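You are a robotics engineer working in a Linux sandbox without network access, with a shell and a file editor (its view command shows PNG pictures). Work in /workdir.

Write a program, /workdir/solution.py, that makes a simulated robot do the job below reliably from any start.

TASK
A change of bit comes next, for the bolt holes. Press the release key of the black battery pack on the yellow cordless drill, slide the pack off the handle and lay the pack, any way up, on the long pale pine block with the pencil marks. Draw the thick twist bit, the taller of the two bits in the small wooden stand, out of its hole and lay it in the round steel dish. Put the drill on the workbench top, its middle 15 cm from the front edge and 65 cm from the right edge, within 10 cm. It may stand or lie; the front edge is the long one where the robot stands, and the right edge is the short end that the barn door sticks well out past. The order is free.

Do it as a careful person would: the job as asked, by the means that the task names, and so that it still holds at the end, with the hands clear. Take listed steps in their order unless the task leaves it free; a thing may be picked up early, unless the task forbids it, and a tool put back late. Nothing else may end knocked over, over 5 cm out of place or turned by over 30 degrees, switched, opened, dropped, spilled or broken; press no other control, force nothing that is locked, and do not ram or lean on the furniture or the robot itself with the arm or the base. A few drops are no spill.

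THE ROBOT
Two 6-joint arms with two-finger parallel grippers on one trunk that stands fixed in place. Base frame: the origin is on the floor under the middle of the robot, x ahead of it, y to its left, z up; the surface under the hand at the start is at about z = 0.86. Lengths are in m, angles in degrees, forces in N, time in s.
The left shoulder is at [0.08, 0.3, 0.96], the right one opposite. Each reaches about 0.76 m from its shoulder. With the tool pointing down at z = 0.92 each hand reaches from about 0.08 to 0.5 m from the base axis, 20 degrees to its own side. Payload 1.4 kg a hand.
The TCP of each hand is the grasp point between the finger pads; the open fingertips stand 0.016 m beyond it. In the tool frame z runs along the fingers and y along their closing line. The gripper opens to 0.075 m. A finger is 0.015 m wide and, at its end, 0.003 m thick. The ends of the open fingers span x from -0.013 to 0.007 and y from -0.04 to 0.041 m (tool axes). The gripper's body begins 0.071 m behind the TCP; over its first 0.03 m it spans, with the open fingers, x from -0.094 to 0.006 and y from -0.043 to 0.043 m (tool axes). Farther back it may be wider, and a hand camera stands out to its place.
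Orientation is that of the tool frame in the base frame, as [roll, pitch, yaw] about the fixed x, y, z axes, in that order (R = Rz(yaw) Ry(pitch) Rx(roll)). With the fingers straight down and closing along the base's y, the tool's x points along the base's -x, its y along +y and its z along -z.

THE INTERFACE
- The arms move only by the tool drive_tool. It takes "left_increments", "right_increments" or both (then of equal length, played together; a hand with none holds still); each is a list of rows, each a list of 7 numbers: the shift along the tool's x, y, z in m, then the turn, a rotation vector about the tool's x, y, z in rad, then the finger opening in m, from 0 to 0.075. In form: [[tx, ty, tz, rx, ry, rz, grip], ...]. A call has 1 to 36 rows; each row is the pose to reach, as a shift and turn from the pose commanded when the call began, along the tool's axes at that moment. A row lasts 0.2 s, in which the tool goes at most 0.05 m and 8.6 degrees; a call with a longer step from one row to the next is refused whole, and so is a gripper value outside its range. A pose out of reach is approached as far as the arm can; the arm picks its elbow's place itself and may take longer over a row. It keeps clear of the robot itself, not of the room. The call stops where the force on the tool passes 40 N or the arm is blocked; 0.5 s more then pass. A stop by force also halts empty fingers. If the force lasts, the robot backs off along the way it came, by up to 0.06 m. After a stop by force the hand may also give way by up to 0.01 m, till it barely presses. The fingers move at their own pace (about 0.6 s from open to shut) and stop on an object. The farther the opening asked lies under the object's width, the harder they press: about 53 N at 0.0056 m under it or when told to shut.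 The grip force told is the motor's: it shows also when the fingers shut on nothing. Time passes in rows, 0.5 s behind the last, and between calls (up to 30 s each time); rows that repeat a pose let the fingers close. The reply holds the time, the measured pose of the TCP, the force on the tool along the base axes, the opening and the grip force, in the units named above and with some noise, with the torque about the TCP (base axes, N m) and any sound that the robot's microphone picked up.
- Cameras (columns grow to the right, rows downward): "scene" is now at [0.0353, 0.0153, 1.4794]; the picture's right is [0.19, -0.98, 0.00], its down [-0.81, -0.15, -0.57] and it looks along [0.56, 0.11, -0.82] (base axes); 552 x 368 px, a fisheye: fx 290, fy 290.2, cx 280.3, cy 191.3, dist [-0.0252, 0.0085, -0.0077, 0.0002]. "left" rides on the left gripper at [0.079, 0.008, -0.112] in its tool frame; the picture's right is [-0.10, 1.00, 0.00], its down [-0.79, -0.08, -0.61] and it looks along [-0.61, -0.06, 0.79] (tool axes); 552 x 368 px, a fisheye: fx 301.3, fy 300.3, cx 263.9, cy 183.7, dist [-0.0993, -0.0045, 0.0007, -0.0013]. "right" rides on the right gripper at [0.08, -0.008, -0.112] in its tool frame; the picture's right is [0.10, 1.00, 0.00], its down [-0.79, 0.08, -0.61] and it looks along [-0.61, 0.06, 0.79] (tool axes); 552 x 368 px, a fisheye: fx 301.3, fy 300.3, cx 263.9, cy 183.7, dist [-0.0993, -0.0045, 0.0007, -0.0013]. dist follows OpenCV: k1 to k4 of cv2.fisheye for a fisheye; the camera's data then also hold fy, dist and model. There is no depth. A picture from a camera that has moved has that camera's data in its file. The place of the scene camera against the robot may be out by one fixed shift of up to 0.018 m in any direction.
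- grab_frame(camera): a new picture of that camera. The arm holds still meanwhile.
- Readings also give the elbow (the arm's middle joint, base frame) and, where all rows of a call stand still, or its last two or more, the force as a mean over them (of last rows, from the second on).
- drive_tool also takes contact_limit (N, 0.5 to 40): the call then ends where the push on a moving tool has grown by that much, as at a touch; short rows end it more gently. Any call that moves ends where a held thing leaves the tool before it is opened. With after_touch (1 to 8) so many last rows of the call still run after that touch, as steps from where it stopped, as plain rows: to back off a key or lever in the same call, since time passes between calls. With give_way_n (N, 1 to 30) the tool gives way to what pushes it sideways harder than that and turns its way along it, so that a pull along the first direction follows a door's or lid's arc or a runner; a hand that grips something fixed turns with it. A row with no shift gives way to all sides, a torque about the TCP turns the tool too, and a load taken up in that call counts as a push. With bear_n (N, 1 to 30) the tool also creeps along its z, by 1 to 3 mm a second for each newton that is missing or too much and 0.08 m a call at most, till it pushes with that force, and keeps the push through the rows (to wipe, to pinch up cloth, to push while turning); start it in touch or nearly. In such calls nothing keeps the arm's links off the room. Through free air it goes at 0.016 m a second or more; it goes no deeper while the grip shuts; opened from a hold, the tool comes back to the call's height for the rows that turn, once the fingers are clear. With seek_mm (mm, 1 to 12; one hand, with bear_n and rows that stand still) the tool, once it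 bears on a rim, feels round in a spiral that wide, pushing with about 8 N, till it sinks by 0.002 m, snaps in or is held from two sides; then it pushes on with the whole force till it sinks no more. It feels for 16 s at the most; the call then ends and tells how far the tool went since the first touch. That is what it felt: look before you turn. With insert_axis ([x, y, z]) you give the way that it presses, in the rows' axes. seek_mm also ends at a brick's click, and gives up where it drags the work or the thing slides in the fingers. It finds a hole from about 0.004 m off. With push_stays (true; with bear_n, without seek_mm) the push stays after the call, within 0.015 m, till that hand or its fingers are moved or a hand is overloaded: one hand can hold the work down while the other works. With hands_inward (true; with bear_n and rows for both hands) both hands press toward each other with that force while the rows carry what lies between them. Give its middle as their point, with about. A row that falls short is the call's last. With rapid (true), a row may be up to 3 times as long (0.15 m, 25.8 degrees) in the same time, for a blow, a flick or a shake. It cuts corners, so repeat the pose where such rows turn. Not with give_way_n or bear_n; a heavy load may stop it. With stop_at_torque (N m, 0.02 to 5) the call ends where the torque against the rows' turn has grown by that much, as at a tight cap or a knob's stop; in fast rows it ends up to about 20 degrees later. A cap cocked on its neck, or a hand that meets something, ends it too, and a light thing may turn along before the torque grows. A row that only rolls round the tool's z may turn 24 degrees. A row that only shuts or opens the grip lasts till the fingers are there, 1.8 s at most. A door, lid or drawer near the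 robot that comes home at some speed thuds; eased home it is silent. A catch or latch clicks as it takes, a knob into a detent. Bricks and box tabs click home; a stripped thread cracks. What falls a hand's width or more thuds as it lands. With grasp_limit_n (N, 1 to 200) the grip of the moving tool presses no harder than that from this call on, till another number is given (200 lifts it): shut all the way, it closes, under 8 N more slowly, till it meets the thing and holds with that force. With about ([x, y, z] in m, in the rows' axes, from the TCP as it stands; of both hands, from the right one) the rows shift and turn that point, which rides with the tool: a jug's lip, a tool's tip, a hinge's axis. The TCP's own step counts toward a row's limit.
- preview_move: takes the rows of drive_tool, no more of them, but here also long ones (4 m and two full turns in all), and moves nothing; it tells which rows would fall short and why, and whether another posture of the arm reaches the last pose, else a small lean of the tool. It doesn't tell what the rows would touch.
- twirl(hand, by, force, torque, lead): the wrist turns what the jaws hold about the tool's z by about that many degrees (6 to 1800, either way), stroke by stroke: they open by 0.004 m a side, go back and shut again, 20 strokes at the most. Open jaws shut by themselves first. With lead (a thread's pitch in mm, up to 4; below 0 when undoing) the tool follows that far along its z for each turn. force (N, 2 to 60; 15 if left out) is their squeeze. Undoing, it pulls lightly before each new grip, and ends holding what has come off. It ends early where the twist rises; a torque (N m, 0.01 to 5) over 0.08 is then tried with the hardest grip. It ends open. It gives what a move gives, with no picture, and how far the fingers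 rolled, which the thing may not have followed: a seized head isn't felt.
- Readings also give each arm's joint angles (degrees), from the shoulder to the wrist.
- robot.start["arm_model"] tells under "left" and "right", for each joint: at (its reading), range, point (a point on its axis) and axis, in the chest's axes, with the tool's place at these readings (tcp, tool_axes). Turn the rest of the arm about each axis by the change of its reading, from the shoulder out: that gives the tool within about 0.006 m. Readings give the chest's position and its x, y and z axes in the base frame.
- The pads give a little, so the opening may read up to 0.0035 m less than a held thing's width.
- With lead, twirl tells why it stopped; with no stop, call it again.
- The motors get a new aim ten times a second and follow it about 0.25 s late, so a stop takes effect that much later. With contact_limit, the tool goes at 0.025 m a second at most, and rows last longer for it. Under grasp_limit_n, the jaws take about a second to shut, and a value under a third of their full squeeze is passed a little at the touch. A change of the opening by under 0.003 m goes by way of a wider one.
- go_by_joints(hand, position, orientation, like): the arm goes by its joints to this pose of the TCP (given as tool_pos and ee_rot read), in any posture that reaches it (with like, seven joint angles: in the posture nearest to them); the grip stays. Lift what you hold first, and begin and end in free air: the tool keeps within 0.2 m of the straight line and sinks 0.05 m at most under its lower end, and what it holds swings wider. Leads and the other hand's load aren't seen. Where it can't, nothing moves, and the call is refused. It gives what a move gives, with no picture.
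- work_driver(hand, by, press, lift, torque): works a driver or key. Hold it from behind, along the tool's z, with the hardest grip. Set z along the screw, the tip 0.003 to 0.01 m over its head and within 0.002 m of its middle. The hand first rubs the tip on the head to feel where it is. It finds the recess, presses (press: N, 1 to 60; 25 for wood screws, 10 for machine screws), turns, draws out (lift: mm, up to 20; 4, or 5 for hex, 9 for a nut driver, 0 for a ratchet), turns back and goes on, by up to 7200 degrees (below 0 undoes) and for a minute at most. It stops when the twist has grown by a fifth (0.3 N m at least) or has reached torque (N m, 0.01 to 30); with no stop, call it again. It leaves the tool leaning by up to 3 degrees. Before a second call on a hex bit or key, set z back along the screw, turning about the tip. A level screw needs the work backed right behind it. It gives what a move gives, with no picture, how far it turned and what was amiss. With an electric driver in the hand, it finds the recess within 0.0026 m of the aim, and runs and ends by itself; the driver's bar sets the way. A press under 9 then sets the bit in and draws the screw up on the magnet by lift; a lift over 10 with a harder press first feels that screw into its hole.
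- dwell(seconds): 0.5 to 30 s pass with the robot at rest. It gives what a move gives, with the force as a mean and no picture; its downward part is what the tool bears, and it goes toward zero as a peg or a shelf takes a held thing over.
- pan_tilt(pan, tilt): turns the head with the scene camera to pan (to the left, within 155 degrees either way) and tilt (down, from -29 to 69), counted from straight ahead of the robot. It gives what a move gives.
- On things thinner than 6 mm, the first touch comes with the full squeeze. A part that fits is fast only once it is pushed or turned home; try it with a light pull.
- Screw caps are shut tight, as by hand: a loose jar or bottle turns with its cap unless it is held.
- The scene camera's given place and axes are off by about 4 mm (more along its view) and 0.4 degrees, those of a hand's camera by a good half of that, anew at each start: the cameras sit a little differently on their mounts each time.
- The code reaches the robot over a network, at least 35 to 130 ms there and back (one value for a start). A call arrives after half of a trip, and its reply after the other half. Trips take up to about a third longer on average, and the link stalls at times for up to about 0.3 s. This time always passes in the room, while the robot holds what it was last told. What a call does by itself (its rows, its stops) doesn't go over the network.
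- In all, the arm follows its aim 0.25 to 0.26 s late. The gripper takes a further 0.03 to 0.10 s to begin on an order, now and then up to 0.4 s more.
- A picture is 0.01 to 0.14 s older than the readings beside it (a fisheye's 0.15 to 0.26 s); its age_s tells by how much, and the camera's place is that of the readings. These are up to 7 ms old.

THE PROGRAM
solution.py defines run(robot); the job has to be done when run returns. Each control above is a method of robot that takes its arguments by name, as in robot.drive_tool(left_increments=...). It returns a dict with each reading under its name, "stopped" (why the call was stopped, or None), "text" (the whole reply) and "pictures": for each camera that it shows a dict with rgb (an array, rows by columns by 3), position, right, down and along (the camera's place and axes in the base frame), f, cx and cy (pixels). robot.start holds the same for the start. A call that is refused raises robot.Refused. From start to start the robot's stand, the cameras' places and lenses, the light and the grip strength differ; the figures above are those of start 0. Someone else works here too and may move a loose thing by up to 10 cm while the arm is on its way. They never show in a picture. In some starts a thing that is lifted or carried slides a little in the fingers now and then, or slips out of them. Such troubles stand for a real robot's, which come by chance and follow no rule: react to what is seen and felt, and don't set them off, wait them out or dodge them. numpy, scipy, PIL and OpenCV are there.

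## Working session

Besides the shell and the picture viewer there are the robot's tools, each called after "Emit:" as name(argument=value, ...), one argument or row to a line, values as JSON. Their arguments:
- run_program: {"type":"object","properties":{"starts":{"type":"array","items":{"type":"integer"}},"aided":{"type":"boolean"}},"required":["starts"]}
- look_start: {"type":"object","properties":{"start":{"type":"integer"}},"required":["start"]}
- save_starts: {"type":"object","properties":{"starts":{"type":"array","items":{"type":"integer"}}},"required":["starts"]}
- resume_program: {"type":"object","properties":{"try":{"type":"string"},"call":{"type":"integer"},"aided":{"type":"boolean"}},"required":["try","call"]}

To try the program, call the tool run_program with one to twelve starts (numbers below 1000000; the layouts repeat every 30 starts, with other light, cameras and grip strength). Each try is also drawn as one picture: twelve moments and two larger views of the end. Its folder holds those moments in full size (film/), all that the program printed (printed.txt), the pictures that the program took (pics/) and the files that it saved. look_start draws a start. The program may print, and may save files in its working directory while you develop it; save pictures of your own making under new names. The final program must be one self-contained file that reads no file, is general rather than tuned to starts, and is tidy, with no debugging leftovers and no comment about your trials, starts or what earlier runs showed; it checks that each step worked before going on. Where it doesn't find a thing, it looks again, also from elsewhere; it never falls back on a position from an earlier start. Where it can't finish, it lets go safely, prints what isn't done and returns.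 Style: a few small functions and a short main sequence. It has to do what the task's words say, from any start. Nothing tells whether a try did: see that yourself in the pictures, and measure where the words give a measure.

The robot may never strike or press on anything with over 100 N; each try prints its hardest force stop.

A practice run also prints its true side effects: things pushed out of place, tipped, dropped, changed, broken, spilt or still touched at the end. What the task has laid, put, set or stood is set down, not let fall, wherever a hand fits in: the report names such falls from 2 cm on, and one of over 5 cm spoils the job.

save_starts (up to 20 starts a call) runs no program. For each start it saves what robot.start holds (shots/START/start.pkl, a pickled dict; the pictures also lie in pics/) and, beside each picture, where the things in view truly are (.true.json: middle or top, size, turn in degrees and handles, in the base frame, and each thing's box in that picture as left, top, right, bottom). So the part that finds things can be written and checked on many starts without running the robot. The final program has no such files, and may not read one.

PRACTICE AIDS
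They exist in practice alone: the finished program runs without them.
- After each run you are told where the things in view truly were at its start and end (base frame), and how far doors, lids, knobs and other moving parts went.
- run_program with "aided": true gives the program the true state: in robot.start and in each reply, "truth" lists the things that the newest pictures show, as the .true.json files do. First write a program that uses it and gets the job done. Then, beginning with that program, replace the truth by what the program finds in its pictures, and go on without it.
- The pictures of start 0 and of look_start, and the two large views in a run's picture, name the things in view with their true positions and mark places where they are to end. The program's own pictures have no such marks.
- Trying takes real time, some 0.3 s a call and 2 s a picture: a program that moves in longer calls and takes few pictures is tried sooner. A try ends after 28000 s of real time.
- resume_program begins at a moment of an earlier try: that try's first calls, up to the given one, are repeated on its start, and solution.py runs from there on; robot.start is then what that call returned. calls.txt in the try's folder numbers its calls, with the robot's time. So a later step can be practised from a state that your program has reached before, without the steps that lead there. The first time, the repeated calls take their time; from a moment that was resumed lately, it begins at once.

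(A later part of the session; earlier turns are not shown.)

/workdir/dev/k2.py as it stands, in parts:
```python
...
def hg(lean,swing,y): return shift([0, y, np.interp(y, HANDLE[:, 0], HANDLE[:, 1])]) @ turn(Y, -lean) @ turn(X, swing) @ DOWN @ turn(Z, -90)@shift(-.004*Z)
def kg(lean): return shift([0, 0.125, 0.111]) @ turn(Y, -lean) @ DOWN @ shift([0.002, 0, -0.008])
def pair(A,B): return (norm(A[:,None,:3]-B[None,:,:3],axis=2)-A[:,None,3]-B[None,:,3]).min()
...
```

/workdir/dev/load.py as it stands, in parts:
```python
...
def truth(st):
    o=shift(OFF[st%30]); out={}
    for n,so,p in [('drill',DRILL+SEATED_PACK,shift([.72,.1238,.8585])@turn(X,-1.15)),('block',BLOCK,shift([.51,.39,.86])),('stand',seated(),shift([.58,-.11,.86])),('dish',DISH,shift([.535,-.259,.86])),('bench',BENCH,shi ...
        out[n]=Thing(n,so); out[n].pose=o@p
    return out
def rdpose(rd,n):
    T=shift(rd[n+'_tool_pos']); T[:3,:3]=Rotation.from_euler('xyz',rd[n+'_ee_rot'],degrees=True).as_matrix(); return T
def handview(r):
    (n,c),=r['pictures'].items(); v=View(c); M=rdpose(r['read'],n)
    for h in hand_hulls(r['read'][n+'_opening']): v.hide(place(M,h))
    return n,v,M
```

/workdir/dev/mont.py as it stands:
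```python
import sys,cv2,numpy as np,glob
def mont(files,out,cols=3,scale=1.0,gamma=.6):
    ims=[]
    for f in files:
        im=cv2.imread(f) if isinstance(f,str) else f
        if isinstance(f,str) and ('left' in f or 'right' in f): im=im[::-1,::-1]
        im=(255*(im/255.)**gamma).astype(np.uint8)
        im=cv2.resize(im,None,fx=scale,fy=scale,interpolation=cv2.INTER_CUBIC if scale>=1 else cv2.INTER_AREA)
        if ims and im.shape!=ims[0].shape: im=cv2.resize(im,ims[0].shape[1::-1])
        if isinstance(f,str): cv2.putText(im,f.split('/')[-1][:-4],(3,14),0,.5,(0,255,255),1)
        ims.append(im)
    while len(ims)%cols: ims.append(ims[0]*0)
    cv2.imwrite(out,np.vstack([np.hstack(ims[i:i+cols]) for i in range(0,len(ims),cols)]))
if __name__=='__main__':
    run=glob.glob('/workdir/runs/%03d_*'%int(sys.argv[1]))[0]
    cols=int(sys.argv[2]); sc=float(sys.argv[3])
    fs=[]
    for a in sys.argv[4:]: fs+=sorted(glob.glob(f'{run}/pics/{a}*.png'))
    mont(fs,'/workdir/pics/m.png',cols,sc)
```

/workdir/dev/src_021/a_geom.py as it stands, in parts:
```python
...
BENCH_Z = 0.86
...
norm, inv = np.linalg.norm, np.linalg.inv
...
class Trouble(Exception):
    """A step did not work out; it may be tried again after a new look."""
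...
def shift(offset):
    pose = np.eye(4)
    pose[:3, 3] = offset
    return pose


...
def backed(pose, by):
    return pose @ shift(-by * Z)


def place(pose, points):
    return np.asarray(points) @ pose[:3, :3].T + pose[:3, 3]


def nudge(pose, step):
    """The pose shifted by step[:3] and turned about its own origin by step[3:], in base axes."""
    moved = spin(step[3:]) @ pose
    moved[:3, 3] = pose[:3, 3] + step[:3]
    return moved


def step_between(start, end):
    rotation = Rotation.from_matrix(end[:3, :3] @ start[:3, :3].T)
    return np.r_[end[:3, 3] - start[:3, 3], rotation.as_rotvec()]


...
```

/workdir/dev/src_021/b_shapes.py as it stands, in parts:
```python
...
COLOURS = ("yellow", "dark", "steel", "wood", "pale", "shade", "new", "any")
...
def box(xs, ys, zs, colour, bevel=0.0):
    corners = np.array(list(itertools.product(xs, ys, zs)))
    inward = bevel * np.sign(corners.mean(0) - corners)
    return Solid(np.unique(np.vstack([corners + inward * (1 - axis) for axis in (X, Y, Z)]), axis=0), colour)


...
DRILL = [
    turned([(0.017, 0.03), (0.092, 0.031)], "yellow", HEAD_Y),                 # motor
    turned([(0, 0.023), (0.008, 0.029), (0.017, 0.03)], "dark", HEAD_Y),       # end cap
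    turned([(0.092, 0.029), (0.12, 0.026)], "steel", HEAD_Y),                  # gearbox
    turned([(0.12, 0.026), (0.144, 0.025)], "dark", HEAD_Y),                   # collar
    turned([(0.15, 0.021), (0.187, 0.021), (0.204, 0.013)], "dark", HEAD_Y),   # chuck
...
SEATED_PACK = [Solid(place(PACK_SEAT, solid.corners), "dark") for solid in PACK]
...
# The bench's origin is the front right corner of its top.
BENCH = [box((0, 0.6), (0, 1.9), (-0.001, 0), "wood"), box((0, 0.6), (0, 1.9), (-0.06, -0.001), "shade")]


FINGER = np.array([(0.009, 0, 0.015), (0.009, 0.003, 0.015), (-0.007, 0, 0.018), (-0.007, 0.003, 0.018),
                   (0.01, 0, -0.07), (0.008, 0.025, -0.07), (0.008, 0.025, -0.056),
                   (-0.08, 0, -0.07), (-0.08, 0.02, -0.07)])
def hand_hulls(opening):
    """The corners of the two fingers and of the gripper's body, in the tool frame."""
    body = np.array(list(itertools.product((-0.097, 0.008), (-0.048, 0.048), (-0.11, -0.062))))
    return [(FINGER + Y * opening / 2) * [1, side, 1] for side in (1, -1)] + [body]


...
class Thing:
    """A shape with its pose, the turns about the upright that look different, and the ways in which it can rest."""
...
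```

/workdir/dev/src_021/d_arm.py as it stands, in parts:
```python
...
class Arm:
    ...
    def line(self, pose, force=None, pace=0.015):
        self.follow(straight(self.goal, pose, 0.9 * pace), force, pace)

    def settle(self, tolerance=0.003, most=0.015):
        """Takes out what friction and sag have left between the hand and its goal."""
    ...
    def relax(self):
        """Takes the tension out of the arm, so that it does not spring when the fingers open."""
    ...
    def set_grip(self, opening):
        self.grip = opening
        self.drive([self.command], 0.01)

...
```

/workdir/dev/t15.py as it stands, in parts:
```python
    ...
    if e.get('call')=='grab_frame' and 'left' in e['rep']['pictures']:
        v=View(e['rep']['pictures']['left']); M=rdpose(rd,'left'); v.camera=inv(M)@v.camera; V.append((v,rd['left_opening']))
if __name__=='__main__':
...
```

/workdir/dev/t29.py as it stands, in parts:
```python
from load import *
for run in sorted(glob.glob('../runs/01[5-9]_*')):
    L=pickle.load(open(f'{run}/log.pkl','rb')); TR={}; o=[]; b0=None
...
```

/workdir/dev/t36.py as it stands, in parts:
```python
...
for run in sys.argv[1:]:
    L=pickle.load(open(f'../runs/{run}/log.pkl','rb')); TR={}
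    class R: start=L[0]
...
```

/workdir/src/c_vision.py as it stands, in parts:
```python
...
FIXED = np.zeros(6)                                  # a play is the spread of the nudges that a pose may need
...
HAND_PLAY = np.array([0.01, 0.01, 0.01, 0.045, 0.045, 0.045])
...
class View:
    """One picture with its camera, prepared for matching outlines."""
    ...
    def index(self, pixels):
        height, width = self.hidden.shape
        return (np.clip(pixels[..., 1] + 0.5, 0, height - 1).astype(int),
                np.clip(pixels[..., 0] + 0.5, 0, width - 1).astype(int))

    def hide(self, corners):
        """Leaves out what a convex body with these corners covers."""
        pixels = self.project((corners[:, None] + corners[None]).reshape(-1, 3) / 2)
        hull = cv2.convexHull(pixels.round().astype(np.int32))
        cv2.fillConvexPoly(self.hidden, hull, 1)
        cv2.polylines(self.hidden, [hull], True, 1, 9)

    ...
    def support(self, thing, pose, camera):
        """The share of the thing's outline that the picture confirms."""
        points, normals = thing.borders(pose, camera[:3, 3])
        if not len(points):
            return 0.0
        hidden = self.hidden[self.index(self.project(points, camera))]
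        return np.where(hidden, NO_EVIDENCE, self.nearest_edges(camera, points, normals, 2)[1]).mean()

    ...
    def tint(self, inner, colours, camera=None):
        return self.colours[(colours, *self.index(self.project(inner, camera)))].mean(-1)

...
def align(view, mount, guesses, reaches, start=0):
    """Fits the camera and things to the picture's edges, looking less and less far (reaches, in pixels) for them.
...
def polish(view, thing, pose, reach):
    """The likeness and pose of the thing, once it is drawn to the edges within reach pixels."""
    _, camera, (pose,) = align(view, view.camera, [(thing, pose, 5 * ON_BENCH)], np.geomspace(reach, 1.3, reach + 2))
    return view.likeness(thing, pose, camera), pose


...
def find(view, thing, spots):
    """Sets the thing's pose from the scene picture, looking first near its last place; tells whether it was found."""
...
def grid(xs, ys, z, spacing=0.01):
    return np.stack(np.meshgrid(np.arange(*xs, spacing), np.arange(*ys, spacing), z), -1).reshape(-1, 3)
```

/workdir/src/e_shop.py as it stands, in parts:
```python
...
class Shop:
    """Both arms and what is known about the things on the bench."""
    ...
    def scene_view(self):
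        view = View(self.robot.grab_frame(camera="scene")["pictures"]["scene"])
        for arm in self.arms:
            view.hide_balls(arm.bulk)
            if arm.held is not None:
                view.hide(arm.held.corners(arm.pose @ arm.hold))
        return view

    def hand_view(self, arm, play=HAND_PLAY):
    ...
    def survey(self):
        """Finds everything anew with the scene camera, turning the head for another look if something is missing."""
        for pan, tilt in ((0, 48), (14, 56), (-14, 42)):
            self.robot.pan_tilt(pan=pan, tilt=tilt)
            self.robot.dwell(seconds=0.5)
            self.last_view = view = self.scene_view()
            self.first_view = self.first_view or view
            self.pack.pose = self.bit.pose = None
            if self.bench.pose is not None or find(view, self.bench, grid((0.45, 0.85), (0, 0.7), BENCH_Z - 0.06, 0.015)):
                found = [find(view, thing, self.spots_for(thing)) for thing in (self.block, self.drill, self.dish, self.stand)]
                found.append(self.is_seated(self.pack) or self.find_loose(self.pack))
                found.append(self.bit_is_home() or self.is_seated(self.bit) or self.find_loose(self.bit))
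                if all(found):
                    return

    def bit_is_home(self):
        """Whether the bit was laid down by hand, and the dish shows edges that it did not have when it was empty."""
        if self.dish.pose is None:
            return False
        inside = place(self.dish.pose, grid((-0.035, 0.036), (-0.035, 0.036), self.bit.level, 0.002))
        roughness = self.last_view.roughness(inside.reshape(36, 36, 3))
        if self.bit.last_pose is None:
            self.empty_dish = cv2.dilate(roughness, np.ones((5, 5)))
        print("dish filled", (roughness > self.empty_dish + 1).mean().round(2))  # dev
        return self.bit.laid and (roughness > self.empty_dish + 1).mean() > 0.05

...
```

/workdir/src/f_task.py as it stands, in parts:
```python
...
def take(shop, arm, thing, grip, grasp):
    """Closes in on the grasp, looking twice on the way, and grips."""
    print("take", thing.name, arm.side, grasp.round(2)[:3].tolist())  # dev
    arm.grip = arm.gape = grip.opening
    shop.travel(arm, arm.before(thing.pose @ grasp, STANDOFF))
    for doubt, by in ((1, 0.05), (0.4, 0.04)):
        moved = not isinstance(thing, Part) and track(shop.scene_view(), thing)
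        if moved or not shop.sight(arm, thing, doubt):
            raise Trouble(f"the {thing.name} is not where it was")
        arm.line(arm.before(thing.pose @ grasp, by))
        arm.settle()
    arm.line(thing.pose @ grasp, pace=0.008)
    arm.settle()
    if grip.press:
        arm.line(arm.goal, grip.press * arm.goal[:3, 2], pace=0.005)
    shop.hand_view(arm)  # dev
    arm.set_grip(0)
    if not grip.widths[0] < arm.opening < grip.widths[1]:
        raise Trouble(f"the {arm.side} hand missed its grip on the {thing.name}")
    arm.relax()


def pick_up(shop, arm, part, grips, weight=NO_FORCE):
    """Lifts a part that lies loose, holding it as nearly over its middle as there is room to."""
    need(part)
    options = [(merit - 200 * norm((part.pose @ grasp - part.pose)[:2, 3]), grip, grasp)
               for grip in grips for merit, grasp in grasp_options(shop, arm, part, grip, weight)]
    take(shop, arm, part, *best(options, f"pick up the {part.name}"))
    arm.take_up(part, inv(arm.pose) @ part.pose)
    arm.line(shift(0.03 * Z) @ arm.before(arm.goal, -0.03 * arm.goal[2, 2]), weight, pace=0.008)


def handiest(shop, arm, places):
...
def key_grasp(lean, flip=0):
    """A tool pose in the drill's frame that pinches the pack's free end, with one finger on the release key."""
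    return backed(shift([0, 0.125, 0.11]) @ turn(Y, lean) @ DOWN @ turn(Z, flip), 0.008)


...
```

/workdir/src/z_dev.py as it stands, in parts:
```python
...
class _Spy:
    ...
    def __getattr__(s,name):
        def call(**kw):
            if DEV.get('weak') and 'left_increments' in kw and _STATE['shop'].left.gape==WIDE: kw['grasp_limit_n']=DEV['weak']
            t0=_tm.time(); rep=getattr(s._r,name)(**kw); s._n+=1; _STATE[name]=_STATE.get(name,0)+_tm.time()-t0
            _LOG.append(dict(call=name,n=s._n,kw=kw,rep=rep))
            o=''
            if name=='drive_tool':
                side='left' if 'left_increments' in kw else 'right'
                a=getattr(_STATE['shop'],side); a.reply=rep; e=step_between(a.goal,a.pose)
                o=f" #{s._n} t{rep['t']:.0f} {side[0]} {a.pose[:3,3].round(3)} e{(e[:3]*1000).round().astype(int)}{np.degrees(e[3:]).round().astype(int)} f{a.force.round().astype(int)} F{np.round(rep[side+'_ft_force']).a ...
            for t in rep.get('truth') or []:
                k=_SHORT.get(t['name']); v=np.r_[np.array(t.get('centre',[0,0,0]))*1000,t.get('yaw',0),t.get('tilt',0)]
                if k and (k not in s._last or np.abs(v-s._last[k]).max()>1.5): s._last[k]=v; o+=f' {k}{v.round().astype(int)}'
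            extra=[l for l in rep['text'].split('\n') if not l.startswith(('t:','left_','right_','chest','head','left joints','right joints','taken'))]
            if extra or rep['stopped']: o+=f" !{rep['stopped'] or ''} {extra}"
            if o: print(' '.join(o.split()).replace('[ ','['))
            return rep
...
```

View /workdir/pics/m.png

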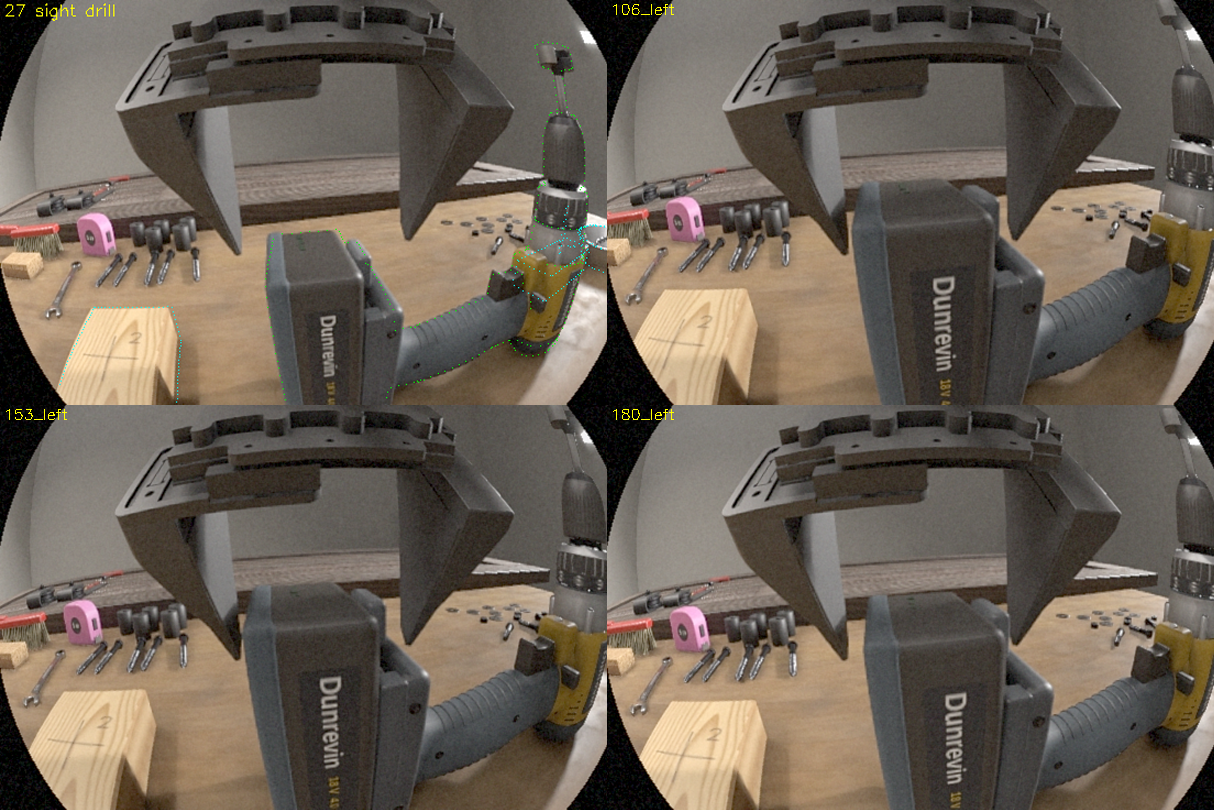

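```bash
cd /workdir/dev; cat > t40.py <<'P'
from load import *
import load
load.note=lambda *a,**k:None
for d in sorted(glob.glob('../runs/01[5-9]_*')+glob.glob('../runs/02*_*')):
    try: L=pickle.load(open(d+'/log.pkl','rb'))
    except Exception: continue
    out=[]; last=None
    for i,e in enumerate(L[1:],1):
        if e.get('note')=='sight' and e['thing']=='drill' and 'arms' in e: last=e; rd0=rdpose(L[i-1]['rep'],'left') if 'rep' in L[i-1] and 'left_tool_pos' in L[i-1]['rep'] else rdpose(L[i-2]['rep'],'left')
        if e.get('call')=='grab_frame' and e['kw']['camera']=='left' and last and L[i+1].get('call')=='drive_tool' and L[i-1]['rep']['left_opening']>.072:
            rd=rdpose(L[i-1]['rep'],'left'); true0=last['camera']@inv(last['cam0'])@last['arms']['left'][0]
            M=nudge(rd,step_between(rd0,true0))
            v=View(e['rep']['pictures']['left'],.3*HAND_PLAY); v.camera=M@inv(rd)@v.camera
            for h in hand_hulls(.075): v.hide(place(M,h))
            th=Thing('d',DRILL[-3:]+SEATED_PACK)
            st,cam,(p,)=align(v,M,[(th,last['pose'],FIXED)],np.geomspace(6,1.3,10))
            T=inv(p)@nudge(M,st); T0=inv(p)@M
            out.append(f"{(T[:3,3]*1000).round().astype(int)} b{T0[2,3]*1000:.0f} low{place(T,FINGER[:4]+Y*.025)[:,2].min()*1000:.0f} o{L[i+1]['rep']['left_opening']*1000:.0f}")
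    if out: print(d[8:].replace('_start',':'),' | '.join(' '.join(o.split()) for o in out))
P
python3 t40.py
```

```text
015:1 [ -6 124 116] b119 low99 o49 | [ -5 122 115] b119 low97 o49 | [ -5 123 115] b118 low98 o49 | [ -5 123 115] b119 low97 o49 | [ -5 124 116] b119 low99 o49
015:3 [ -3 126 114] b117 low97 o49 | [ -5 124 114] b117 low97 o49 | [ -7 124 115] b117 low97 o49 | [ -5 124 114] b117 low97 o49 | [ -6 123 114] b117 low97 o49
016:1 [ -5 125 115] b119 low98 o49
016:2 [ -4 126 111] b114 low95 o50
016:3 [ -7 124 114] b117 low97 o49
016:4 [ -4 124 116] b119 low99 o49 | [ -3 126 115] b119 low98 o49
017:2 [ -4 123 112] b116 low95 o50
017:5 [ -4 123 115] b118 low98 o50 | [-56 153 70] b71 low54 o52
018:10 [ -6 122 113] b118 low96 o50
018:11 [ 0 127 114] b119 low97 o50
018:23 [ -6 127 116] b118 low99 o50
018:6 [ 1 124 115] b119 low98 o50
018:7 [ -3 125 113] b118 low96 o49 | [-129 236 115] b115 low101 o52
018:9 [ 0 129 111] b115 low94 o50
019:102 [ -8 127 113] b116 low95 o50
019:103 [ -3 124 115] b119 low98 o50
019:104 [ 0 124 114] b118 low97 o50
019:114 [ -4 125 117] b119 low100 o50
019:115 [ -2 124 114] b118 low97 o49
019:118 [ -4 122 116] b118 low99 o50
020:0 [ -4 125 116] b120 low100 o50
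020:1 [ -4 124 116] b119 low99 o49 | [ 0 120 117] b119 low100 o0 | [ -1 122 116] b119 low100 o0 | [ -1 119 117] b119 low101 o0 | [ -2 121 117] b119 low100 o0
020:5 [ -4 122 114] b116 low97 o50
022:212 [ -2 124 116] b119 low99 o49
022:213 [ -2 125 113] b117 low96 o50
022:216 [ -5 123 113] b117 low96 o49
022:217 [ -3 123 116] b120 low99 o49
022:220 [ -1 124 113] b116 low96 o50
022:221 [ 0 124 111] b116 low94 o67 | [ -3 124 111] b116 low94 o67 | [ -3 122 111] b116 low94 o67 | [ 2 127 115] b119 low98 o50
022:222 [ -2 125 111] b119 low94 o50
```

```bash
cd /workdir/dev; cat > firsts.py <<'P'
from load import *
F=[]
for d in sorted(glob.glob('../runs/0*_*')):
    try: L=pickle.load(open(d+'/log.pkl','rb'))
    except Exception: continue
    if not isinstance(L,list) or not isinstance(L[0],dict) or L[0].get('t')!=0 or 'arm_model' not in L[0]: continue
    pt=None
    for e in L[1:]:
        if e.get('call')=='pan_tilt': pt=e['rep']
        if e.get('call')=='grab_frame' and pt and e['kw']['camera']=='scene':
            F.append((int(d.split('start')[1]),{k:v for k,v in L[0].items() if k!='pictures'},{k:v for k,v in pt.items() if k!='pictures'},e['rep'])); break
F=list({f[0]:f for f in F}.values()); print(len(F),[f[0] for f in F]); pickle.dump(F,open('firsts.pkl','wb'))
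P
python3 firsts.py; cat > t41.py <<'P'
from load import *
import load
load.note=lambda *a,**k:None
def views():
  for st,s0,pt,rep in pickle.load(open('firsts.pkl','rb')):
    class R: start=s0; grab_frame=staticmethod(lambda **k:rep)
    s=Shop(R)
    for a in s.arms: a.reply=pt
    yield st,s,s.scene_view()
if __name__=='__main__':
  for st,s,v in views():
    if st not in(219,213,0,222): continue
    T=truth(st)['bench'].pose; r=[]
    for dy in (0,-.06,-.12,-.18,.1):
        l,p=polish(v,s.bench,shift([.01,dy,0])@T,4); r.append(f'{p[1,3]-T[1,3]:.2f}:{l:.2f}/{v.support(s.bench,p,v.camera):.2f}')
    print(st,r)
P
python3 t41.py
```

```text
27 [0, 8, 1, 3, 2, 4, 5, 10, 11, 23, 6, 7, 9, 102, 103, 104, 114, 115, 118, 212, 213, 216, 217, 219, 220, 221, 222]
0 ['-0.01:0.93/0.58', '-0.01:0.93/0.58', '-0.14:0.89/0.50', '-0.21:0.89/0.50', '0.10:0.83/0.48']
213 ['-0.01:0.95/0.60', '-0.01:0.94/0.60', '-0.14:0.90/0.51', '-0.19:0.76/0.37', '0.11:0.81/0.46']
219 ['0.00:0.92/0.57', '-0.06:0.83/0.48', '-0.12:0.86/0.48', '-0.18:0.86/0.48', '0.09:0.81/0.47']
222 ['0.02:0.75/0.41', '-0.07:0.70/0.34', '-0.11:0.71/0.33', '-0.17:0.71/0.34', '0.09:0.68/0.34']
```

```bash
cd /workdir; cat > dev/sub.py <<'P'
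def sub(f,a,b):
    f='/workdir/src/'+f; s=open(f).read(); assert s.count(a)==1,(f,a,s.count(a)); open(f,'w').write(s.replace(a,b))
P
cd dev; python3 - <<'PY'
from sub import sub
sub('e_shop.py','''            if self.bench.pose is not None or find(view, self.bench, grid((0.45, 0.85), (0, 0.7), BENCH_Z - 0.06, 0.015)):
''','''            if self.bench.pose is not None or self.find_bench():
''')
sub('e_shop.py','''    def bit_is_home(self):''','''    def find_bench(self):
        """Fits the bench among the places at which the wood ends just at its right edge."""
        view, middles = self.last_view, grid((0.45, 0.85), (0, 0.7), BENCH_Z, 0.015)
        edges = middles[:, None] + grid((-0.15, 0.16), (-0.03, 0.04), 0, 0.02) - BENCH_LENGTH / 2 * Y
        drop = view.tint(edges + 0.04 * Y, COLOURS.index("wood")) - view.tint(edges - 0.04 * Y, COLOURS.index("wood"))
        return drop.max() > 0.5 and find(view, self.bench, middles[drop > 0.8 * drop.max()] - BENCH_THICKNESS * Z)

    def bit_is_home(self):''')
sub('b_shapes.py','''BENCH = [box((0, 0.6), (0, 1.9), (-0.001, 0), "wood"), box((0, 0.6), (0, 1.9), (-0.06, -0.001), "shade")]
''','''BENCH_LENGTH, BENCH_THICKNESS = 1.9, 0.06
BENCH = [
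    box((0, 0.6), (0, BENCH_LENGTH), (-0.001, 0), "wood"),
    box((0, 0.6), (0, BENCH_LENGTH), (-BENCH_THICKNESS, -0.001), "shade"),
]
''')
PY
cat > t42.py <<'P'
from t41 import *
r=[]
def note(k,t,v,c,val): r.append(val)
load.note=note
def one(st,s,v):
    s.last_view=v; ok=s.find_bench()
    m=grid((0.45, 0.85), (0, 0.7), BENCH_Z, 0.015); e=m[:, None] + grid((-0.15, 0.16), (-0.03, 0.04), 0, 0.02) - BENCH_LENGTH / 2 * Y
    d=v.tint(e+.04*Y,3)-v.tint(e-.04*Y,3); T=truth(st)['bench'].pose
    far=np.abs(m[:,1]-.95-T[1,3])>.08
    if not ok: return [st,99,99,99,0,d.max()*100,d[far].max()*100]
    e=step_between(T,s.bench.pose); return [st,e[0]*1000,e[1]*1000,np.degrees(e[5])*10,r[-1]*100,d.max()*100,d[far].max()*100]
A=np.array([one(*x) for x in views()]); print('st dx dy yaw*10 like drop fardrop'); print(A.min(0).round(),A.max(0).round())
B=[]
for st in range(30):
    s0=pickle.load(open(f'../shots/{st}/start.pkl','rb'))
    class R: start=s0; grab_frame=staticmethod(lambda **k:s0)
    s=Shop(R); B.append(one(st,s,s.scene_view()))
B=np.array(B); print(B.min(0).round(),B.max(0).round()); print(B[np.abs(B[:,1:3]).max(1)>25].round())
P
python3 t42.py
```

```text
st dx dy yaw*10 like drop fardrop
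[  0. -18. -24.  -4.  90.  98.   9.] [222.  16.  18.   7. 100. 100.  52.]
[   0. -126.  -19.  -81.    0.   31.   25.] [ 29.  99. 360.  99.  76.  99.  67.]
[[   0.   99.   99.   99.    0.   32.   32.]
 [   1.   54.    3.   -5.   72.   87.   61.]
 [   2.  -86.  354.   -1.   59.   54.   54.]
 [   3.   -3.   67.  -81.   59.   54.   27.]
 [   4.   99.   99.   99.    0.   73.   64.]
 [   5.   37.   12.   -4.   68.   85.   36.]
 [   6.   81.    7.   -0.   72.   54.   25.]
 [   7.   99.   99.   99.    0.   69.   61.]
 [   8.   52.   25.  -15.   61.   72.   36.]
 [   9.   99.   99.   99.    0.   43.   31.]
 [  10.   99.   99.   99.    0.   78.   61.]
 [  11.  -75.  352.    3.   64.   59.   59.]
 [  12.   99.   99.   99.    0.   31.   31.]
 [  13.   85.   -8.    0.   73.   89.   66.]
 [  14.  -77.  349.   -0.   60.   58.   58.]
 [  15.   99.   99.   99.    0.   35.   35.]
 [  16. -126.  360.  -10.   54.   67.   67.]
 [  17.   74.  -19.    7.   76.   68.   56.]
 [  18.   99.   99.   99.    0.   45.   27.]
 [  19.   85.  -11.    8.   72.   95.   67.]
 [  20.   99.   99.   99.    0.   59.   59.]
 [  21.   99.   99.   99.    0.   43.   43.]
 [  22.   99.   99.   99.    0.   51.   51.]
 [  23.   52.   -8.    6.   64.   85.   40.]
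 [  24.   32.   12.   -3.   67.   82.   38.]
 [  25.   99.   99.   99.    0.   54.   54.]
 [  26.   99.   99.   99.    0.   54.   54.]
 [  27.   99.   99.   99.    0.   59.   59.]
 [  29.   72.  -15.   -3.   69.   99.   37.]]
```

```bash
cd /workdir/dev; python3 - <<'PY'
from sub import sub
sub('e_shop.py','drop.max() > 0.5 and','drop.max() > 0.7 and')
sub('f_task.py','''    shop.hand_view(arm)  # dev
    arm.set_grip(0)
    if not grip.widths[0] < arm.opening < grip.widths[1]:
        raise Trouble(f"the {arm.side} hand missed its grip on the {thing.name}")
    arm.relax()
''','''    shop.hand_view(arm)  # dev
    if not pinch(arm, *grip.widths):
        raise Trouble(f"the {arm.side} hand missed its grip on the {thing.name}")
    arm.relax()


def pinch(arm, least, most):
    """Shuts the fingers, anew and less deep if their tips catch on something wider; tells whether the width is right."""
    arm.set_grip(0)
    for _ in range(2):
        if arm.opening > most:
            arm.set_grip(arm.gape)
            arm.line(backed(arm.goal, 0.004), pace=0.005)
            arm.settle(0.002)
            arm.set_grip(0)
    return least < arm.opening < most
''')
sub('f_task.py','shift([0, 0.125, 0.11])','shift([0, 0.125, 0.111])')
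PY
cd ..; dev/mk.sh
```

```text
(no output)
```

Emit:
run_program(
  starts=[219,221,324,325,326,327,328,329],
)

```text
start 219: the program ran to its end; ended at 281 s after 137 calls; force stops 0; side effects: none; picture: runs/023_start219/film.png
truly, at the start (base frame, m): cordless drill middle [0.72, 0.125, 0.918], turned -180.0 degrees; black battery pack middle [0.72, 0.249, 0.924], turned -180.0 degrees; pine test block middle [0.51, 0.39, 0.879], turned -90.0 degrees; 3/8 inch twist bit middle [0.58, -0.062, 0.933], turned 180.0 degrees; steel parts dish middle [0.535, -0.259, 0.88], turned 180.0 degrees; workbench top top [0.695, 0.39, 0.86], turned -180.0 degrees; bit stand middle [0.58, -0.11, 0.877], turned -90.0 degrees; 1/8 inch pilot bit middle [0.58, -0.11, 0.915], turned 180.0 degrees; hex bolt middle [0.682, -0.288, 0.888], turned -163.0 degrees; hex bolt middle [0.702, -0.223, 0.866], turned -109.0 degrees; hex bolt middle [0.703, -0.171, 0.866], turned 83.0 degrees; hex nut middle [0.738, -0.282, 0.864], turned 180.0 degrees; hex bolt middle [0.702, -0.104, 0.866], turned -143.0 degrees; hex nut middle [0.751, -0.194, 0.864], turned -134.0 degrees; hex nut middle [0.768, -0.219, 0.864], turned -157.0 degrees; flat washer middle [0.778, -0.161, 0.861], turned -125.0 degrees
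truly, at the end (base frame, m): cordless drill middle [0.54, 0.116, 0.918], turned 175.0 degrees; black battery pack middle [0.496, 0.378, 0.954], turned 167.0 degrees; pine test block middle [0.51, 0.39, 0.879], turned -90.0 degrees; 3/8 inch twist bit middle [0.534, -0.262, 0.893], turned 158.0 degrees; steel parts dish middle [0.535, -0.258, 0.88], turned 174.0 degrees; workbench top top [0.695, 0.39, 0.86], turned -180.0 degrees; black battery pack release key middle [0.491, 0.355, 0.999], turned to -0.0 degrees (shut 0.0, open 9.0)
truly, parts that move: black battery pack release key turns from 0 (shut) to 9 (open) degrees: -0 at the start, -0 to 9 on the way, -0 at the end; drill gear slider slides from 0 (shut) to 12 (open) mm: -0 at the start, -0 to -0 on the way, -0 at the end; drill clutch collar turns from 0 (shut) to 240 (open) degrees: 0 at the start, 0 to 0 on the way, 0 at the end; drill chuck turns from 0 (shut) to 360 (open) degrees: 0 at the start, 0 to 0 on the way, -0 at the end; chuck sleeve turns from 0 (shut) to 180 (open) degrees: 0 at the start, 0 to 0 on the way, 0 at the end; drill direction switch slides from -5 (shut) to 5 (open) mm: 5 at the start, 5 to 5 on the way, 5 at the end; drill trigger slides from 0 (shut) to 9 (open) mm: -0 at the start, -0 to -0 on the way, -0 at the end
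All done.

start 221: the program ran to its end; ended at 295 s after 139 calls; force stops 0; side effects: none; picture: runs/023_start221/film.png
truly, at the start (base frame, m): cordless drill middle [0.72, 0.075, 0.918], turned -180.0 degrees; black battery pack middle [0.72, 0.199, 0.924], turned -180.0 degrees; pine test block middle [0.51, 0.34, 0.879], turned -90.0 degrees; 3/8 inch twist bit middle [0.58, -0.112, 0.933], turned 180.0 degrees; steel parts dish middle [0.535, -0.309, 0.88], turned 180.0 degrees; workbench top top [0.695, 0.34, 0.86], turned -180.0 degrees; 1/8 inch pilot bit middle [0.58, -0.16, 0.915], turned 180.0 degrees; bit stand middle [0.58, -0.16, 0.877], turned -90.0 degrees; hex bolt middle [0.682, -0.338, 0.888], turned -163.0 degrees; hex bolt middle [0.702, -0.273, 0.866], turned -109.0 degrees; hex bolt middle [0.703, -0.221, 0.866], turned 83.0 degrees; hex bolt middle [0.702, -0.154, 0.866], turned -143.0 degrees; hex nut middle [0.738, -0.332, 0.864], turned 180.0 degrees; hex nut middle [0.751, -0.244, 0.864], turned -134.0 degrees; hex nut middle [0.768, -0.269, 0.864], turned -157.0 degrees; flat washer middle [0.786, -0.322, 0.861], turned -169.0 degrees
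truly, at the end (base frame, m): cordless drill middle [0.52, 0.059, 0.918], turned 172.0 degrees; black battery pack middle [0.502, 0.329, 0.954], turned 166.0 degrees; pine test block middle [0.51, 0.34, 0.879], turned -90.0 degrees; 3/8 inch twist bit middle [0.539, -0.309, 0.893], turned -166.0 degrees; steel parts dish middle [0.535, -0.313, 0.88], turned 180.0 degrees; workbench top top [0.695, 0.34, 0.86], turned -180.0 degrees; black battery pack release key middle [0.496, 0.306, 0.999], turned to -0.0 degrees (shut 0.0, open 9.0)
truly, parts that move: black battery pack release key turns from 0 (shut) to 9 (open) degrees: -0 at the start, -0 to 9 on the way, -0 at the end; drill gear slider slides from 0 (shut) to 12 (open) mm: -0 at the start, -0 to -0 on the way, -0 at the end; drill clutch collar turns from 0 (shut) to 240 (open) degrees: 0 at the start, 0 to 0 on the way, 0 at the end; drill chuck turns from 0 (shut) to 360 (open) degrees: 0 at the start, 0 to 0 on the way, -0 at the end; chuck sleeve turns from 0 (shut) to 180 (open) degrees: 0 at the start, 0 to 0 on the way, 0 at the end; drill direction switch slides from -5 (shut) to 5 (open) mm: 5 at the start, 5 to 5 on the way, 5 at the end; drill trigger slides from 0 (shut) to 9 (open) mm: -0 at the start, -0 to -0 on the way, -0 at the end
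All done.

start 324: the program ran to its end; ended at 292 s after 135 calls; force stops 0; side effects: none; picture: runs/023_start324/film.png
truly, at the start (base frame, m): cordless drill middle [0.62, -0.025, 0.918], turned -180.0 degrees; black battery pack middle [0.62, 0.099, 0.924], turned -180.0 degrees; pine test block middle [0.41, 0.24, 0.879], turned -90.0 degrees; 3/8 inch twist bit middle [0.48, -0.212, 0.933], turned 180.0 degrees; steel parts dish middle [0.435, -0.409, 0.88], turned 180.0 degrees; workbench top top [0.595, 0.24, 0.86], turned -180.0 degrees; bit stand middle [0.48, -0.26, 0.877], turned -90.0 degrees; 9/16 inch spanner middle [0.665, 0.395, 0.864], turned -172.0 degrees; hex bolt middle [0.603, -0.321, 0.866], turned 83.0 degrees; hex bolt middle [0.602, -0.254, 0.866], turned -143.0 degrees; hex bolt middle [0.582, -0.438, 0.888], turned -163.0 degrees; hex bolt middle [0.602, -0.373, 0.866], turned -109.0 degrees; hex nut middle [0.651, -0.344, 0.864], turned -134.0 degrees; drill gear slider middle [0.62, -0.133, 0.916], slid to -0.0 (shut 0.0, open 0.012); lag screw middle [0.718, 0.327, 0.866], turned -93.0 degrees; lag screw middle [0.718, 0.297, 0.866], turned -91.0 degrees
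truly, at the end (base frame, m): cordless drill middle [0.461, -0.053, 0.918], turned 163.0 degrees; black battery pack middle [0.405, 0.231, 0.954], turned 166.0 degrees; pine test block middle [0.41, 0.24, 0.879], turned -90.0 degrees; 3/8 inch twist bit middle [0.435, -0.409, 0.893], turned 174.0 degrees; steel parts dish middle [0.435, -0.405, 0.88], turned 180.0 degrees; workbench top top [0.595, 0.24, 0.86], turned -180.0 degrees; black battery pack release key middle [0.399, 0.209, 0.999], turned to -0.0 degrees (shut 0.0, open 9.0); 1/8 inch pilot bit middle [0.478, -0.261, 0.915], turned -179.0 degrees; safety goggles middle [0.42, 0.84, 0.897], turned -80.0 degrees; bit stand middle [0.478, -0.261, 0.877], turned -89.0 degrees; hex bolt middle [0.582, -0.438, 0.888], turned -163.0 degrees; 35 mm Forstner bit middle [0.44, -0.123, 1.074], turned 163.0 degrees; chuck sleeve middle [0.44, -0.123, 1.031], turned to 0.0 degrees (shut 0.0, open 180.0); drill chuck middle [0.44, -0.123, 1.03], turned to -0.0 degrees (shut 0.0, open 360.0); drill clutch collar middle [0.44, -0.123, 0.991], turned to 0.0 degrees (shut 0.0, open 240.0)
truly, parts that move: drill gear slider slides from 0 (shut) to 12 (open) mm: -0 at the start, -0 to -0 on the way, -0 at the end; drill clutch collar turns from 0 (shut) to 240 (open) degrees: 0 at the start, 0 to 0 on the way, 0 at the end; black battery pack release key turns from 0 (shut) to 9 (open) degrees: -0 at the start, -0 to 9 on the way, -0 at the end; chuck sleeve turns from 0 (shut) to 180 (open) degrees: 0 at the start, 0 to 0 on the way, 0 at the end; drill chuck turns from 0 (shut) to 360 (open) degrees: 0 at the start, 0 to 0 on the way, -0 at the end; drill direction switch slides from -5 (shut) to 5 (open) mm: 5 at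 the start, 5 to 5 on the way, 5 at the end; drill trigger slides from 0 (shut) to 9 (open) mm: -0 at the start, -0 to -0 on the way, -0 at the end
All done.

start 325: the program ran to its end; ended at 284 s after 142 calls; force stops 0; side effects: none; picture: runs/023_start325/film.png
truly, at the start (base frame, m): cordless drill middle [0.72, 0.075, 0.918], turned -180.0 degrees; black battery pack middle [0.72, 0.199, 0.924], turned -180.0 degrees; pine test block middle [0.51, 0.34, 0.879], turned -90.0 degrees; 3/8 inch twist bit middle [0.58, -0.112, 0.933], turned 180.0 degrees; steel parts dish middle [0.535, -0.309, 0.88], turned 180.0 degrees; workbench top top [0.695, 0.34, 0.86], turned -180.0 degrees; bit stand middle [0.58, -0.16, 0.877], turned -90.0 degrees; 1/8 inch pilot bit middle [0.58, -0.16, 0.915], turned 180.0 degrees; hex bolt middle [0.682, -0.338, 0.888], turned -163.0 degrees; hex bolt middle [0.702, -0.273, 0.866], turned -109.0 degrees; hex bolt middle [0.703, -0.221, 0.866], turned 83.0 degrees; hex bolt middle [0.702, -0.154, 0.866], turned -143.0 degrees; hex nut middle [0.738, -0.332, 0.864], turned 180.0 degrees; hex nut middle [0.751, -0.244, 0.864], turned -134.0 degrees; hex nut middle [0.768, -0.269, 0.864], turned -157.0 degrees; flat washer middle [0.786, -0.322, 0.861], turned -169.0 degrees
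truly, at the end (base frame, m): cordless drill middle [0.54, 0.072, 0.918], turned 170.0 degrees; black battery pack middle [0.496, 0.327, 0.954], turned 166.0 degrees; pine test block middle [0.51, 0.34, 0.879], turned -90.0 degrees; 3/8 inch twist bit middle [0.537, -0.309, 0.893], turned 163.0 degrees; steel parts dish middle [0.535, -0.306, 0.88], turned -180.0 degrees; workbench top top [0.695, 0.34, 0.86], turned -180.0 degrees; black battery pack release key middle [0.49, 0.305, 0.999], turned to -0.0 degrees (shut 0.0, open 9.0)
truly, parts that move: black battery pack release key turns from 0 (shut) to 9 (open) degrees: -0 at the start, -0 to 9 on the way, -0 at the end; drill gear slider slides from 0 (shut) to 12 (open) mm: -0 at the start, -0 to -0 on the way, -0 at the end; drill clutch collar turns from 0 (shut) to 240 (open) degrees: 0 at the start, 0 to 0 on the way, 0 at the end; drill chuck turns from 0 (shut) to 360 (open) degrees: 0 at the start, 0 to 0 on the way, 0 at the end; chuck sleeve turns from 0 (shut) to 180 (open) degrees: 0 at the start, 0 to 0 on the way, 0 at the end; drill direction switch slides from -5 (shut) to 5 (open) mm: 5 at the start, 5 to 5 on the way, 5 at the end; drill trigger slides from 0 (shut) to 9 (open) mm: -0 at the start, -0 to -0 on the way, -0 at the end
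All done.

start 326: the program ran to its end; ended at 285 s after 142 calls; force stops 0; side effects: none; picture: runs/023_start326/film.png
truly, at the start (base frame, m): cordless drill middle [0.72, 0.075, 0.918], turned -180.0 degrees; black battery pack middle [0.72, 0.199, 0.924], turned -180.0 degrees; pine test block middle [0.51, 0.34, 0.879], turned -90.0 degrees; 3/8 inch twist bit middle [0.58, -0.112, 0.933], turned 180.0 degrees; steel parts dish middle [0.535, -0.309, 0.88], turned 180.0 degrees; workbench top top [0.695, 0.34, 0.86], turned -180.0 degrees; bit stand middle [0.58, -0.16, 0.877], turned -90.0 degrees; 1/8 inch pilot bit middle [0.58, -0.16, 0.915], turned 180.0 degrees; hex bolt middle [0.682, -0.338, 0.888], turned -163.0 degrees; hex bolt middle [0.702, -0.273, 0.866], turned -109.0 degrees; hex bolt middle [0.703, -0.221, 0.866], turned 83.0 degrees; hex bolt middle [0.702, -0.154, 0.866], turned -143.0 degrees; hex nut middle [0.738, -0.332, 0.864], turned 180.0 degrees; hex nut middle [0.751, -0.244, 0.864], turned -134.0 degrees; hex nut middle [0.768, -0.269, 0.864], turned -157.0 degrees; flat washer middle [0.786, -0.322, 0.861], turned -169.0 degrees
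truly, at the end (base frame, m): cordless drill middle [0.54, 0.071, 0.918], turned 169.0 degrees; black battery pack middle [0.5, 0.33, 0.954], turned 165.0 degrees; pine test block middle [0.51, 0.34, 0.879], turned -90.0 degrees; 3/8 inch twist bit middle [0.538, -0.309, 0.893], turned 162.0 degrees; steel parts dish middle [0.535, -0.306, 0.88], turned -179.0 degrees; workbench top top [0.695, 0.34, 0.86], turned -180.0 degrees; black battery pack release key middle [0.493, 0.307, 0.999], turned to -0.0 degrees (shut 0.0, open 9.0)
truly, parts that move: black battery pack release key turns from 0 (shut) to 9 (open) degrees: -0 at the start, -0 to 9 on the way, -0 at the end; drill gear slider slides from 0 (shut) to 12 (open) mm: -0 at the start, -0 to -0 on the way, -0 at the end; drill clutch collar turns from 0 (shut) to 240 (open) degrees: 0 at the start, 0 to 0 on the way, 0 at the end; drill chuck turns from 0 (shut) to 360 (open) degrees: 0 at the start, 0 to 0 on the way, -0 at the end; chuck sleeve turns from 0 (shut) to 180 (open) degrees: 0 at the start, 0 to 0 on the way, 0 at the end; drill direction switch slides from -5 (shut) to 5 (open) mm: 5 at the start, 5 to 5 on the way, 5 at the end; drill trigger slides from 0 (shut) to 9 (open) mm: -0 at the start, -0 to -0 on the way, -0 at the end
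All done.

start 327: the program ran to its end; ended at 296 s after 138 calls; force stops 0; side effects: none; picture: runs/023_start327/film.png
truly, at the start (base frame, m): cordless drill middle [0.72, 0.075, 0.918], turned -180.0 degrees; black battery pack middle [0.72, 0.199, 0.924], turned -180.0 degrees; pine test block middle [0.51, 0.34, 0.879], turned -90.0 degrees; 3/8 inch twist bit middle [0.58, -0.112, 0.933], turned 180.0 degrees; steel parts dish middle [0.535, -0.309, 0.88], turned 180.0 degrees; workbench top top [0.695, 0.34, 0.86], turned -180.0 degrees; bit stand middle [0.58, -0.16, 0.877], turned -90.0 degrees; 1/8 inch pilot bit middle [0.58, -0.16, 0.915], turned 180.0 degrees; hex bolt middle [0.682, -0.338, 0.888], turned -163.0 degrees; hex bolt middle [0.703, -0.221, 0.866], turned 83.0 degrees; hex bolt middle [0.702, -0.154, 0.866], turned -143.0 degrees; hex nut middle [0.738, -0.332, 0.864], turned 180.0 degrees; hex nut middle [0.751, -0.244, 0.864], turned -134.0 degrees; hex nut middle [0.768, -0.269, 0.864], turned -157.0 degrees; flat washer middle [0.786, -0.322, 0.861], turned -169.0 degrees; flat washer middle [0.778, -0.211, 0.861], turned -125.0 degrees
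truly, at the end (base frame, m): cordless drill middle [0.524, 0.069, 0.918], turned 168.0 degrees; black battery pack middle [0.489, 0.324, 0.954], turned 167.0 degrees; pine test block middle [0.51, 0.34, 0.879], turned -90.0 degrees; 3/8 inch twist bit middle [0.536, -0.308, 0.893], turned -162.0 degrees; steel parts dish middle [0.536, -0.311, 0.88], turned -177.0 degrees; workbench top top [0.695, 0.34, 0.86], turned -180.0 degrees; black battery pack release key middle [0.484, 0.301, 0.999], turned to -0.0 degrees (shut 0.0, open 9.0)
truly, parts that move: black battery pack release key turns from 0 (shut) to 9 (open) degrees: -0 at the start, -0 to 9 on the way, -0 at the end; drill gear slider slides from 0 (shut) to 12 (open) mm: -0 at the start, -0 to -0 on the way, -0 at the end; drill clutch collar turns from 0 (shut) to 240 (open) degrees: 0 at the start, 0 to 0 on the way, 0 at the end; drill chuck turns from 0 (shut) to 360 (open) degrees: 0 at the start, 0 to 0 on the way, -0 at the end; chuck sleeve turns from 0 (shut) to 180 (open) degrees: 0 at the start, 0 to 0 on the way, 0 at the end; drill direction switch slides from -5 (shut) to 5 (open) mm: 5 at the start, 5 to 5 on the way, 5 at the end; drill trigger slides from 0 (shut) to 9 (open) mm: -0 at the start, -0 to -0 on the way, -0 at the end
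All done.

start 328: the program ran to its end; ended at 289 s after 142 calls; force stops 0; side effects: none; picture: runs/023_start328/film.png
truly, at the start (base frame, m): cordless drill middle [0.62, -0.025, 0.918], turned -180.0 degrees; black battery pack middle [0.62, 0.099, 0.924], turned -180.0 degrees; pine test block middle [0.41, 0.24, 0.879], turned -90.0 degrees; 3/8 inch twist bit middle [0.48, -0.212, 0.933], turned 180.0 degrees; steel parts dish middle [0.435, -0.409, 0.88], turned 180.0 degrees; workbench top top [0.595, 0.24, 0.86], turned -180.0 degrees; bit stand middle [0.48, -0.26, 0.877], turned -90.0 degrees; 9/16 inch spanner middle [0.665, 0.395, 0.864], turned -172.0 degrees; hex bolt middle [0.603, -0.321, 0.866], turned 83.0 degrees; hex bolt middle [0.602, -0.254, 0.866], turned -143.0 degrees; hex bolt middle [0.582, -0.438, 0.888], turned -163.0 degrees; hex bolt middle [0.602, -0.373, 0.866], turned -109.0 degrees; hex nut middle [0.651, -0.344, 0.864], turned -134.0 degrees; lag screw middle [0.718, 0.327, 0.866], turned -93.0 degrees; drill gear slider middle [0.62, -0.133, 0.916], slid to -0.0 (shut 0.0, open 0.012); lag screw middle [0.718, 0.297, 0.866], turned -91.0 degrees
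truly, at the end (base frame, m): cordless drill middle [0.459, -0.051, 0.918], turned 158.0 degrees; black battery pack middle [0.406, 0.234, 0.954], turned 164.0 degrees; pine test block middle [0.41, 0.24, 0.879], turned -90.0 degrees; 3/8 inch twist bit middle [0.435, -0.418, 0.886], turned 109.0 degrees; steel parts dish middle [0.436, -0.409, 0.88], turned 176.0 degrees; workbench top top [0.595, 0.24, 0.86], turned -180.0 degrees; black battery pack release key middle [0.4, 0.211, 0.999], turned to -0.0 degrees (shut 0.0, open 9.0); 1/8 inch pilot bit middle [0.478, -0.26, 0.915], turned -179.0 degrees; safety goggles middle [0.42, 0.84, 0.897], turned -80.0 degrees; bit stand middle [0.478, -0.26, 0.877], turned -89.0 degrees; hex bolt middle [0.582, -0.438, 0.888], turned -163.0 degrees; chuck sleeve middle [0.431, -0.118, 1.031], turned to 0.0 degrees (shut 0.0, open 180.0); drill chuck middle [0.431, -0.118, 1.03], turned to 0.0 degrees (shut 0.0, open 360.0)
truly, parts that move: drill gear slider slides from 0 (shut) to 12 (open) mm: -0 at the start, -0 to -0 on the way, -0 at the end; black battery pack release key turns from 0 (shut) to 9 (open) degrees: -0 at the start, -0 to 9 on the way, -0 at the end; chuck sleeve turns from 0 (shut) to 180 (open) degrees: 0 at the start, 0 to 0 on the way, 0 at the end; drill chuck turns from 0 (shut) to 360 (open) degrees: 0 at the start, 0 to 0 on the way, 0 at the end; drill clutch collar turns from 0 (shut) to 240 (open) degrees: 0 at the start, 0 to 0 on the way, 0 at the end; drill direction switch slides from -5 (shut) to 5 (open) mm: 5 at the start, 5 to 5 on the way, 5 at the end; drill trigger slides from 0 (shut) to 9 (open) mm: -0 at the start, -0 to -0 on the way, -0 at the end
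All done.

start 329: the program ran to its end; ended at 299 s after 141 calls; force stops 0; side effects: none; picture: runs/023_start329/film.png
truly, at the start (base frame, m): cordless drill middle [0.62, -0.025, 0.918], turned -180.0 degrees; black battery pack middle [0.62, 0.099, 0.924], turned -180.0 degrees; pine test block middle [0.41, 0.24, 0.879], turned -90.0 degrees; 3/8 inch twist bit middle [0.48, -0.212, 0.933], turned 180.0 degrees; steel parts dish middle [0.435, -0.409, 0.88], turned 180.0 degrees; workbench top top [0.595, 0.24, 0.86], turned -180.0 degrees; bit stand middle [0.48, -0.26, 0.877], turned -90.0 degrees; 9/16 inch spanner middle [0.665, 0.395, 0.864], turned -172.0 degrees; hex bolt middle [0.603, -0.321, 0.866], turned 83.0 degrees; hex bolt middle [0.602, -0.254, 0.866], turned -143.0 degrees; hex bolt middle [0.602, -0.373, 0.866], turned -109.0 degrees; hex bolt middle [0.582, -0.438, 0.888], turned -163.0 degrees; hex nut middle [0.651, -0.344, 0.864], turned -134.0 degrees; drill gear slider middle [0.62, -0.133, 0.916], slid to -0.0 (shut 0.0, open 0.012); lag screw middle [0.718, 0.327, 0.866], turned -93.0 degrees; hex nut middle [0.638, -0.432, 0.864], turned 180.0 degrees
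truly, at the end (base frame, m): cordless drill middle [0.465, -0.052, 0.918], turned 162.0 degrees; black battery pack middle [0.396, 0.232, 0.954], turned 166.0 degrees; pine test block middle [0.41, 0.24, 0.879], turned -90.0 degrees; 3/8 inch twist bit middle [0.438, -0.411, 0.893], turned 169.0 degrees; steel parts dish middle [0.435, -0.406, 0.88], turned -180.0 degrees; workbench top top [0.595, 0.24, 0.86], turned -180.0 degrees; black battery pack release key middle [0.391, 0.209, 0.999], turned to -0.0 degrees (shut 0.0, open 9.0); 1/8 inch pilot bit middle [0.479, -0.257, 0.915], turned -176.0 degrees; bit stand middle [0.48, -0.256, 0.877], turned -90.0 degrees; safety goggles middle [0.42, 0.84, 0.897], turned -80.0 degrees; hex bolt middle [0.582, -0.438, 0.888], turned -163.0 degrees
truly, parts that move: drill gear slider slides from 0 (shut) to 12 (open) mm: -0 at the start, -0 to -0 on the way, -0 at the end; black battery pack release key turns from 0 (shut) to 9 (open) degrees: -0 at the start, -0 to 9 on the way, -0 at the end; drill clutch collar turns from 0 (shut) to 240 (open) degrees: 0 at the start, 0 to 0 on the way, 0 at the end; drill chuck turns from 0 (shut) to 360 (open) degrees: 0 at the start, 0 to 0 on the way, 0 at the end; chuck sleeve turns from 0 (shut) to 180 (open) degrees: 0 at the start, 0 to 0 on the way, 0 at the end; drill direction switch slides from -5 (shut) to 5 (open) mm: 5 at the start, 5 to 5 on the way, 5 at the end; drill trigger slides from 0 (shut) to 9 (open) mm: -0 at the start, -0 to -0 on the way, -0 at the end
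All done.
```

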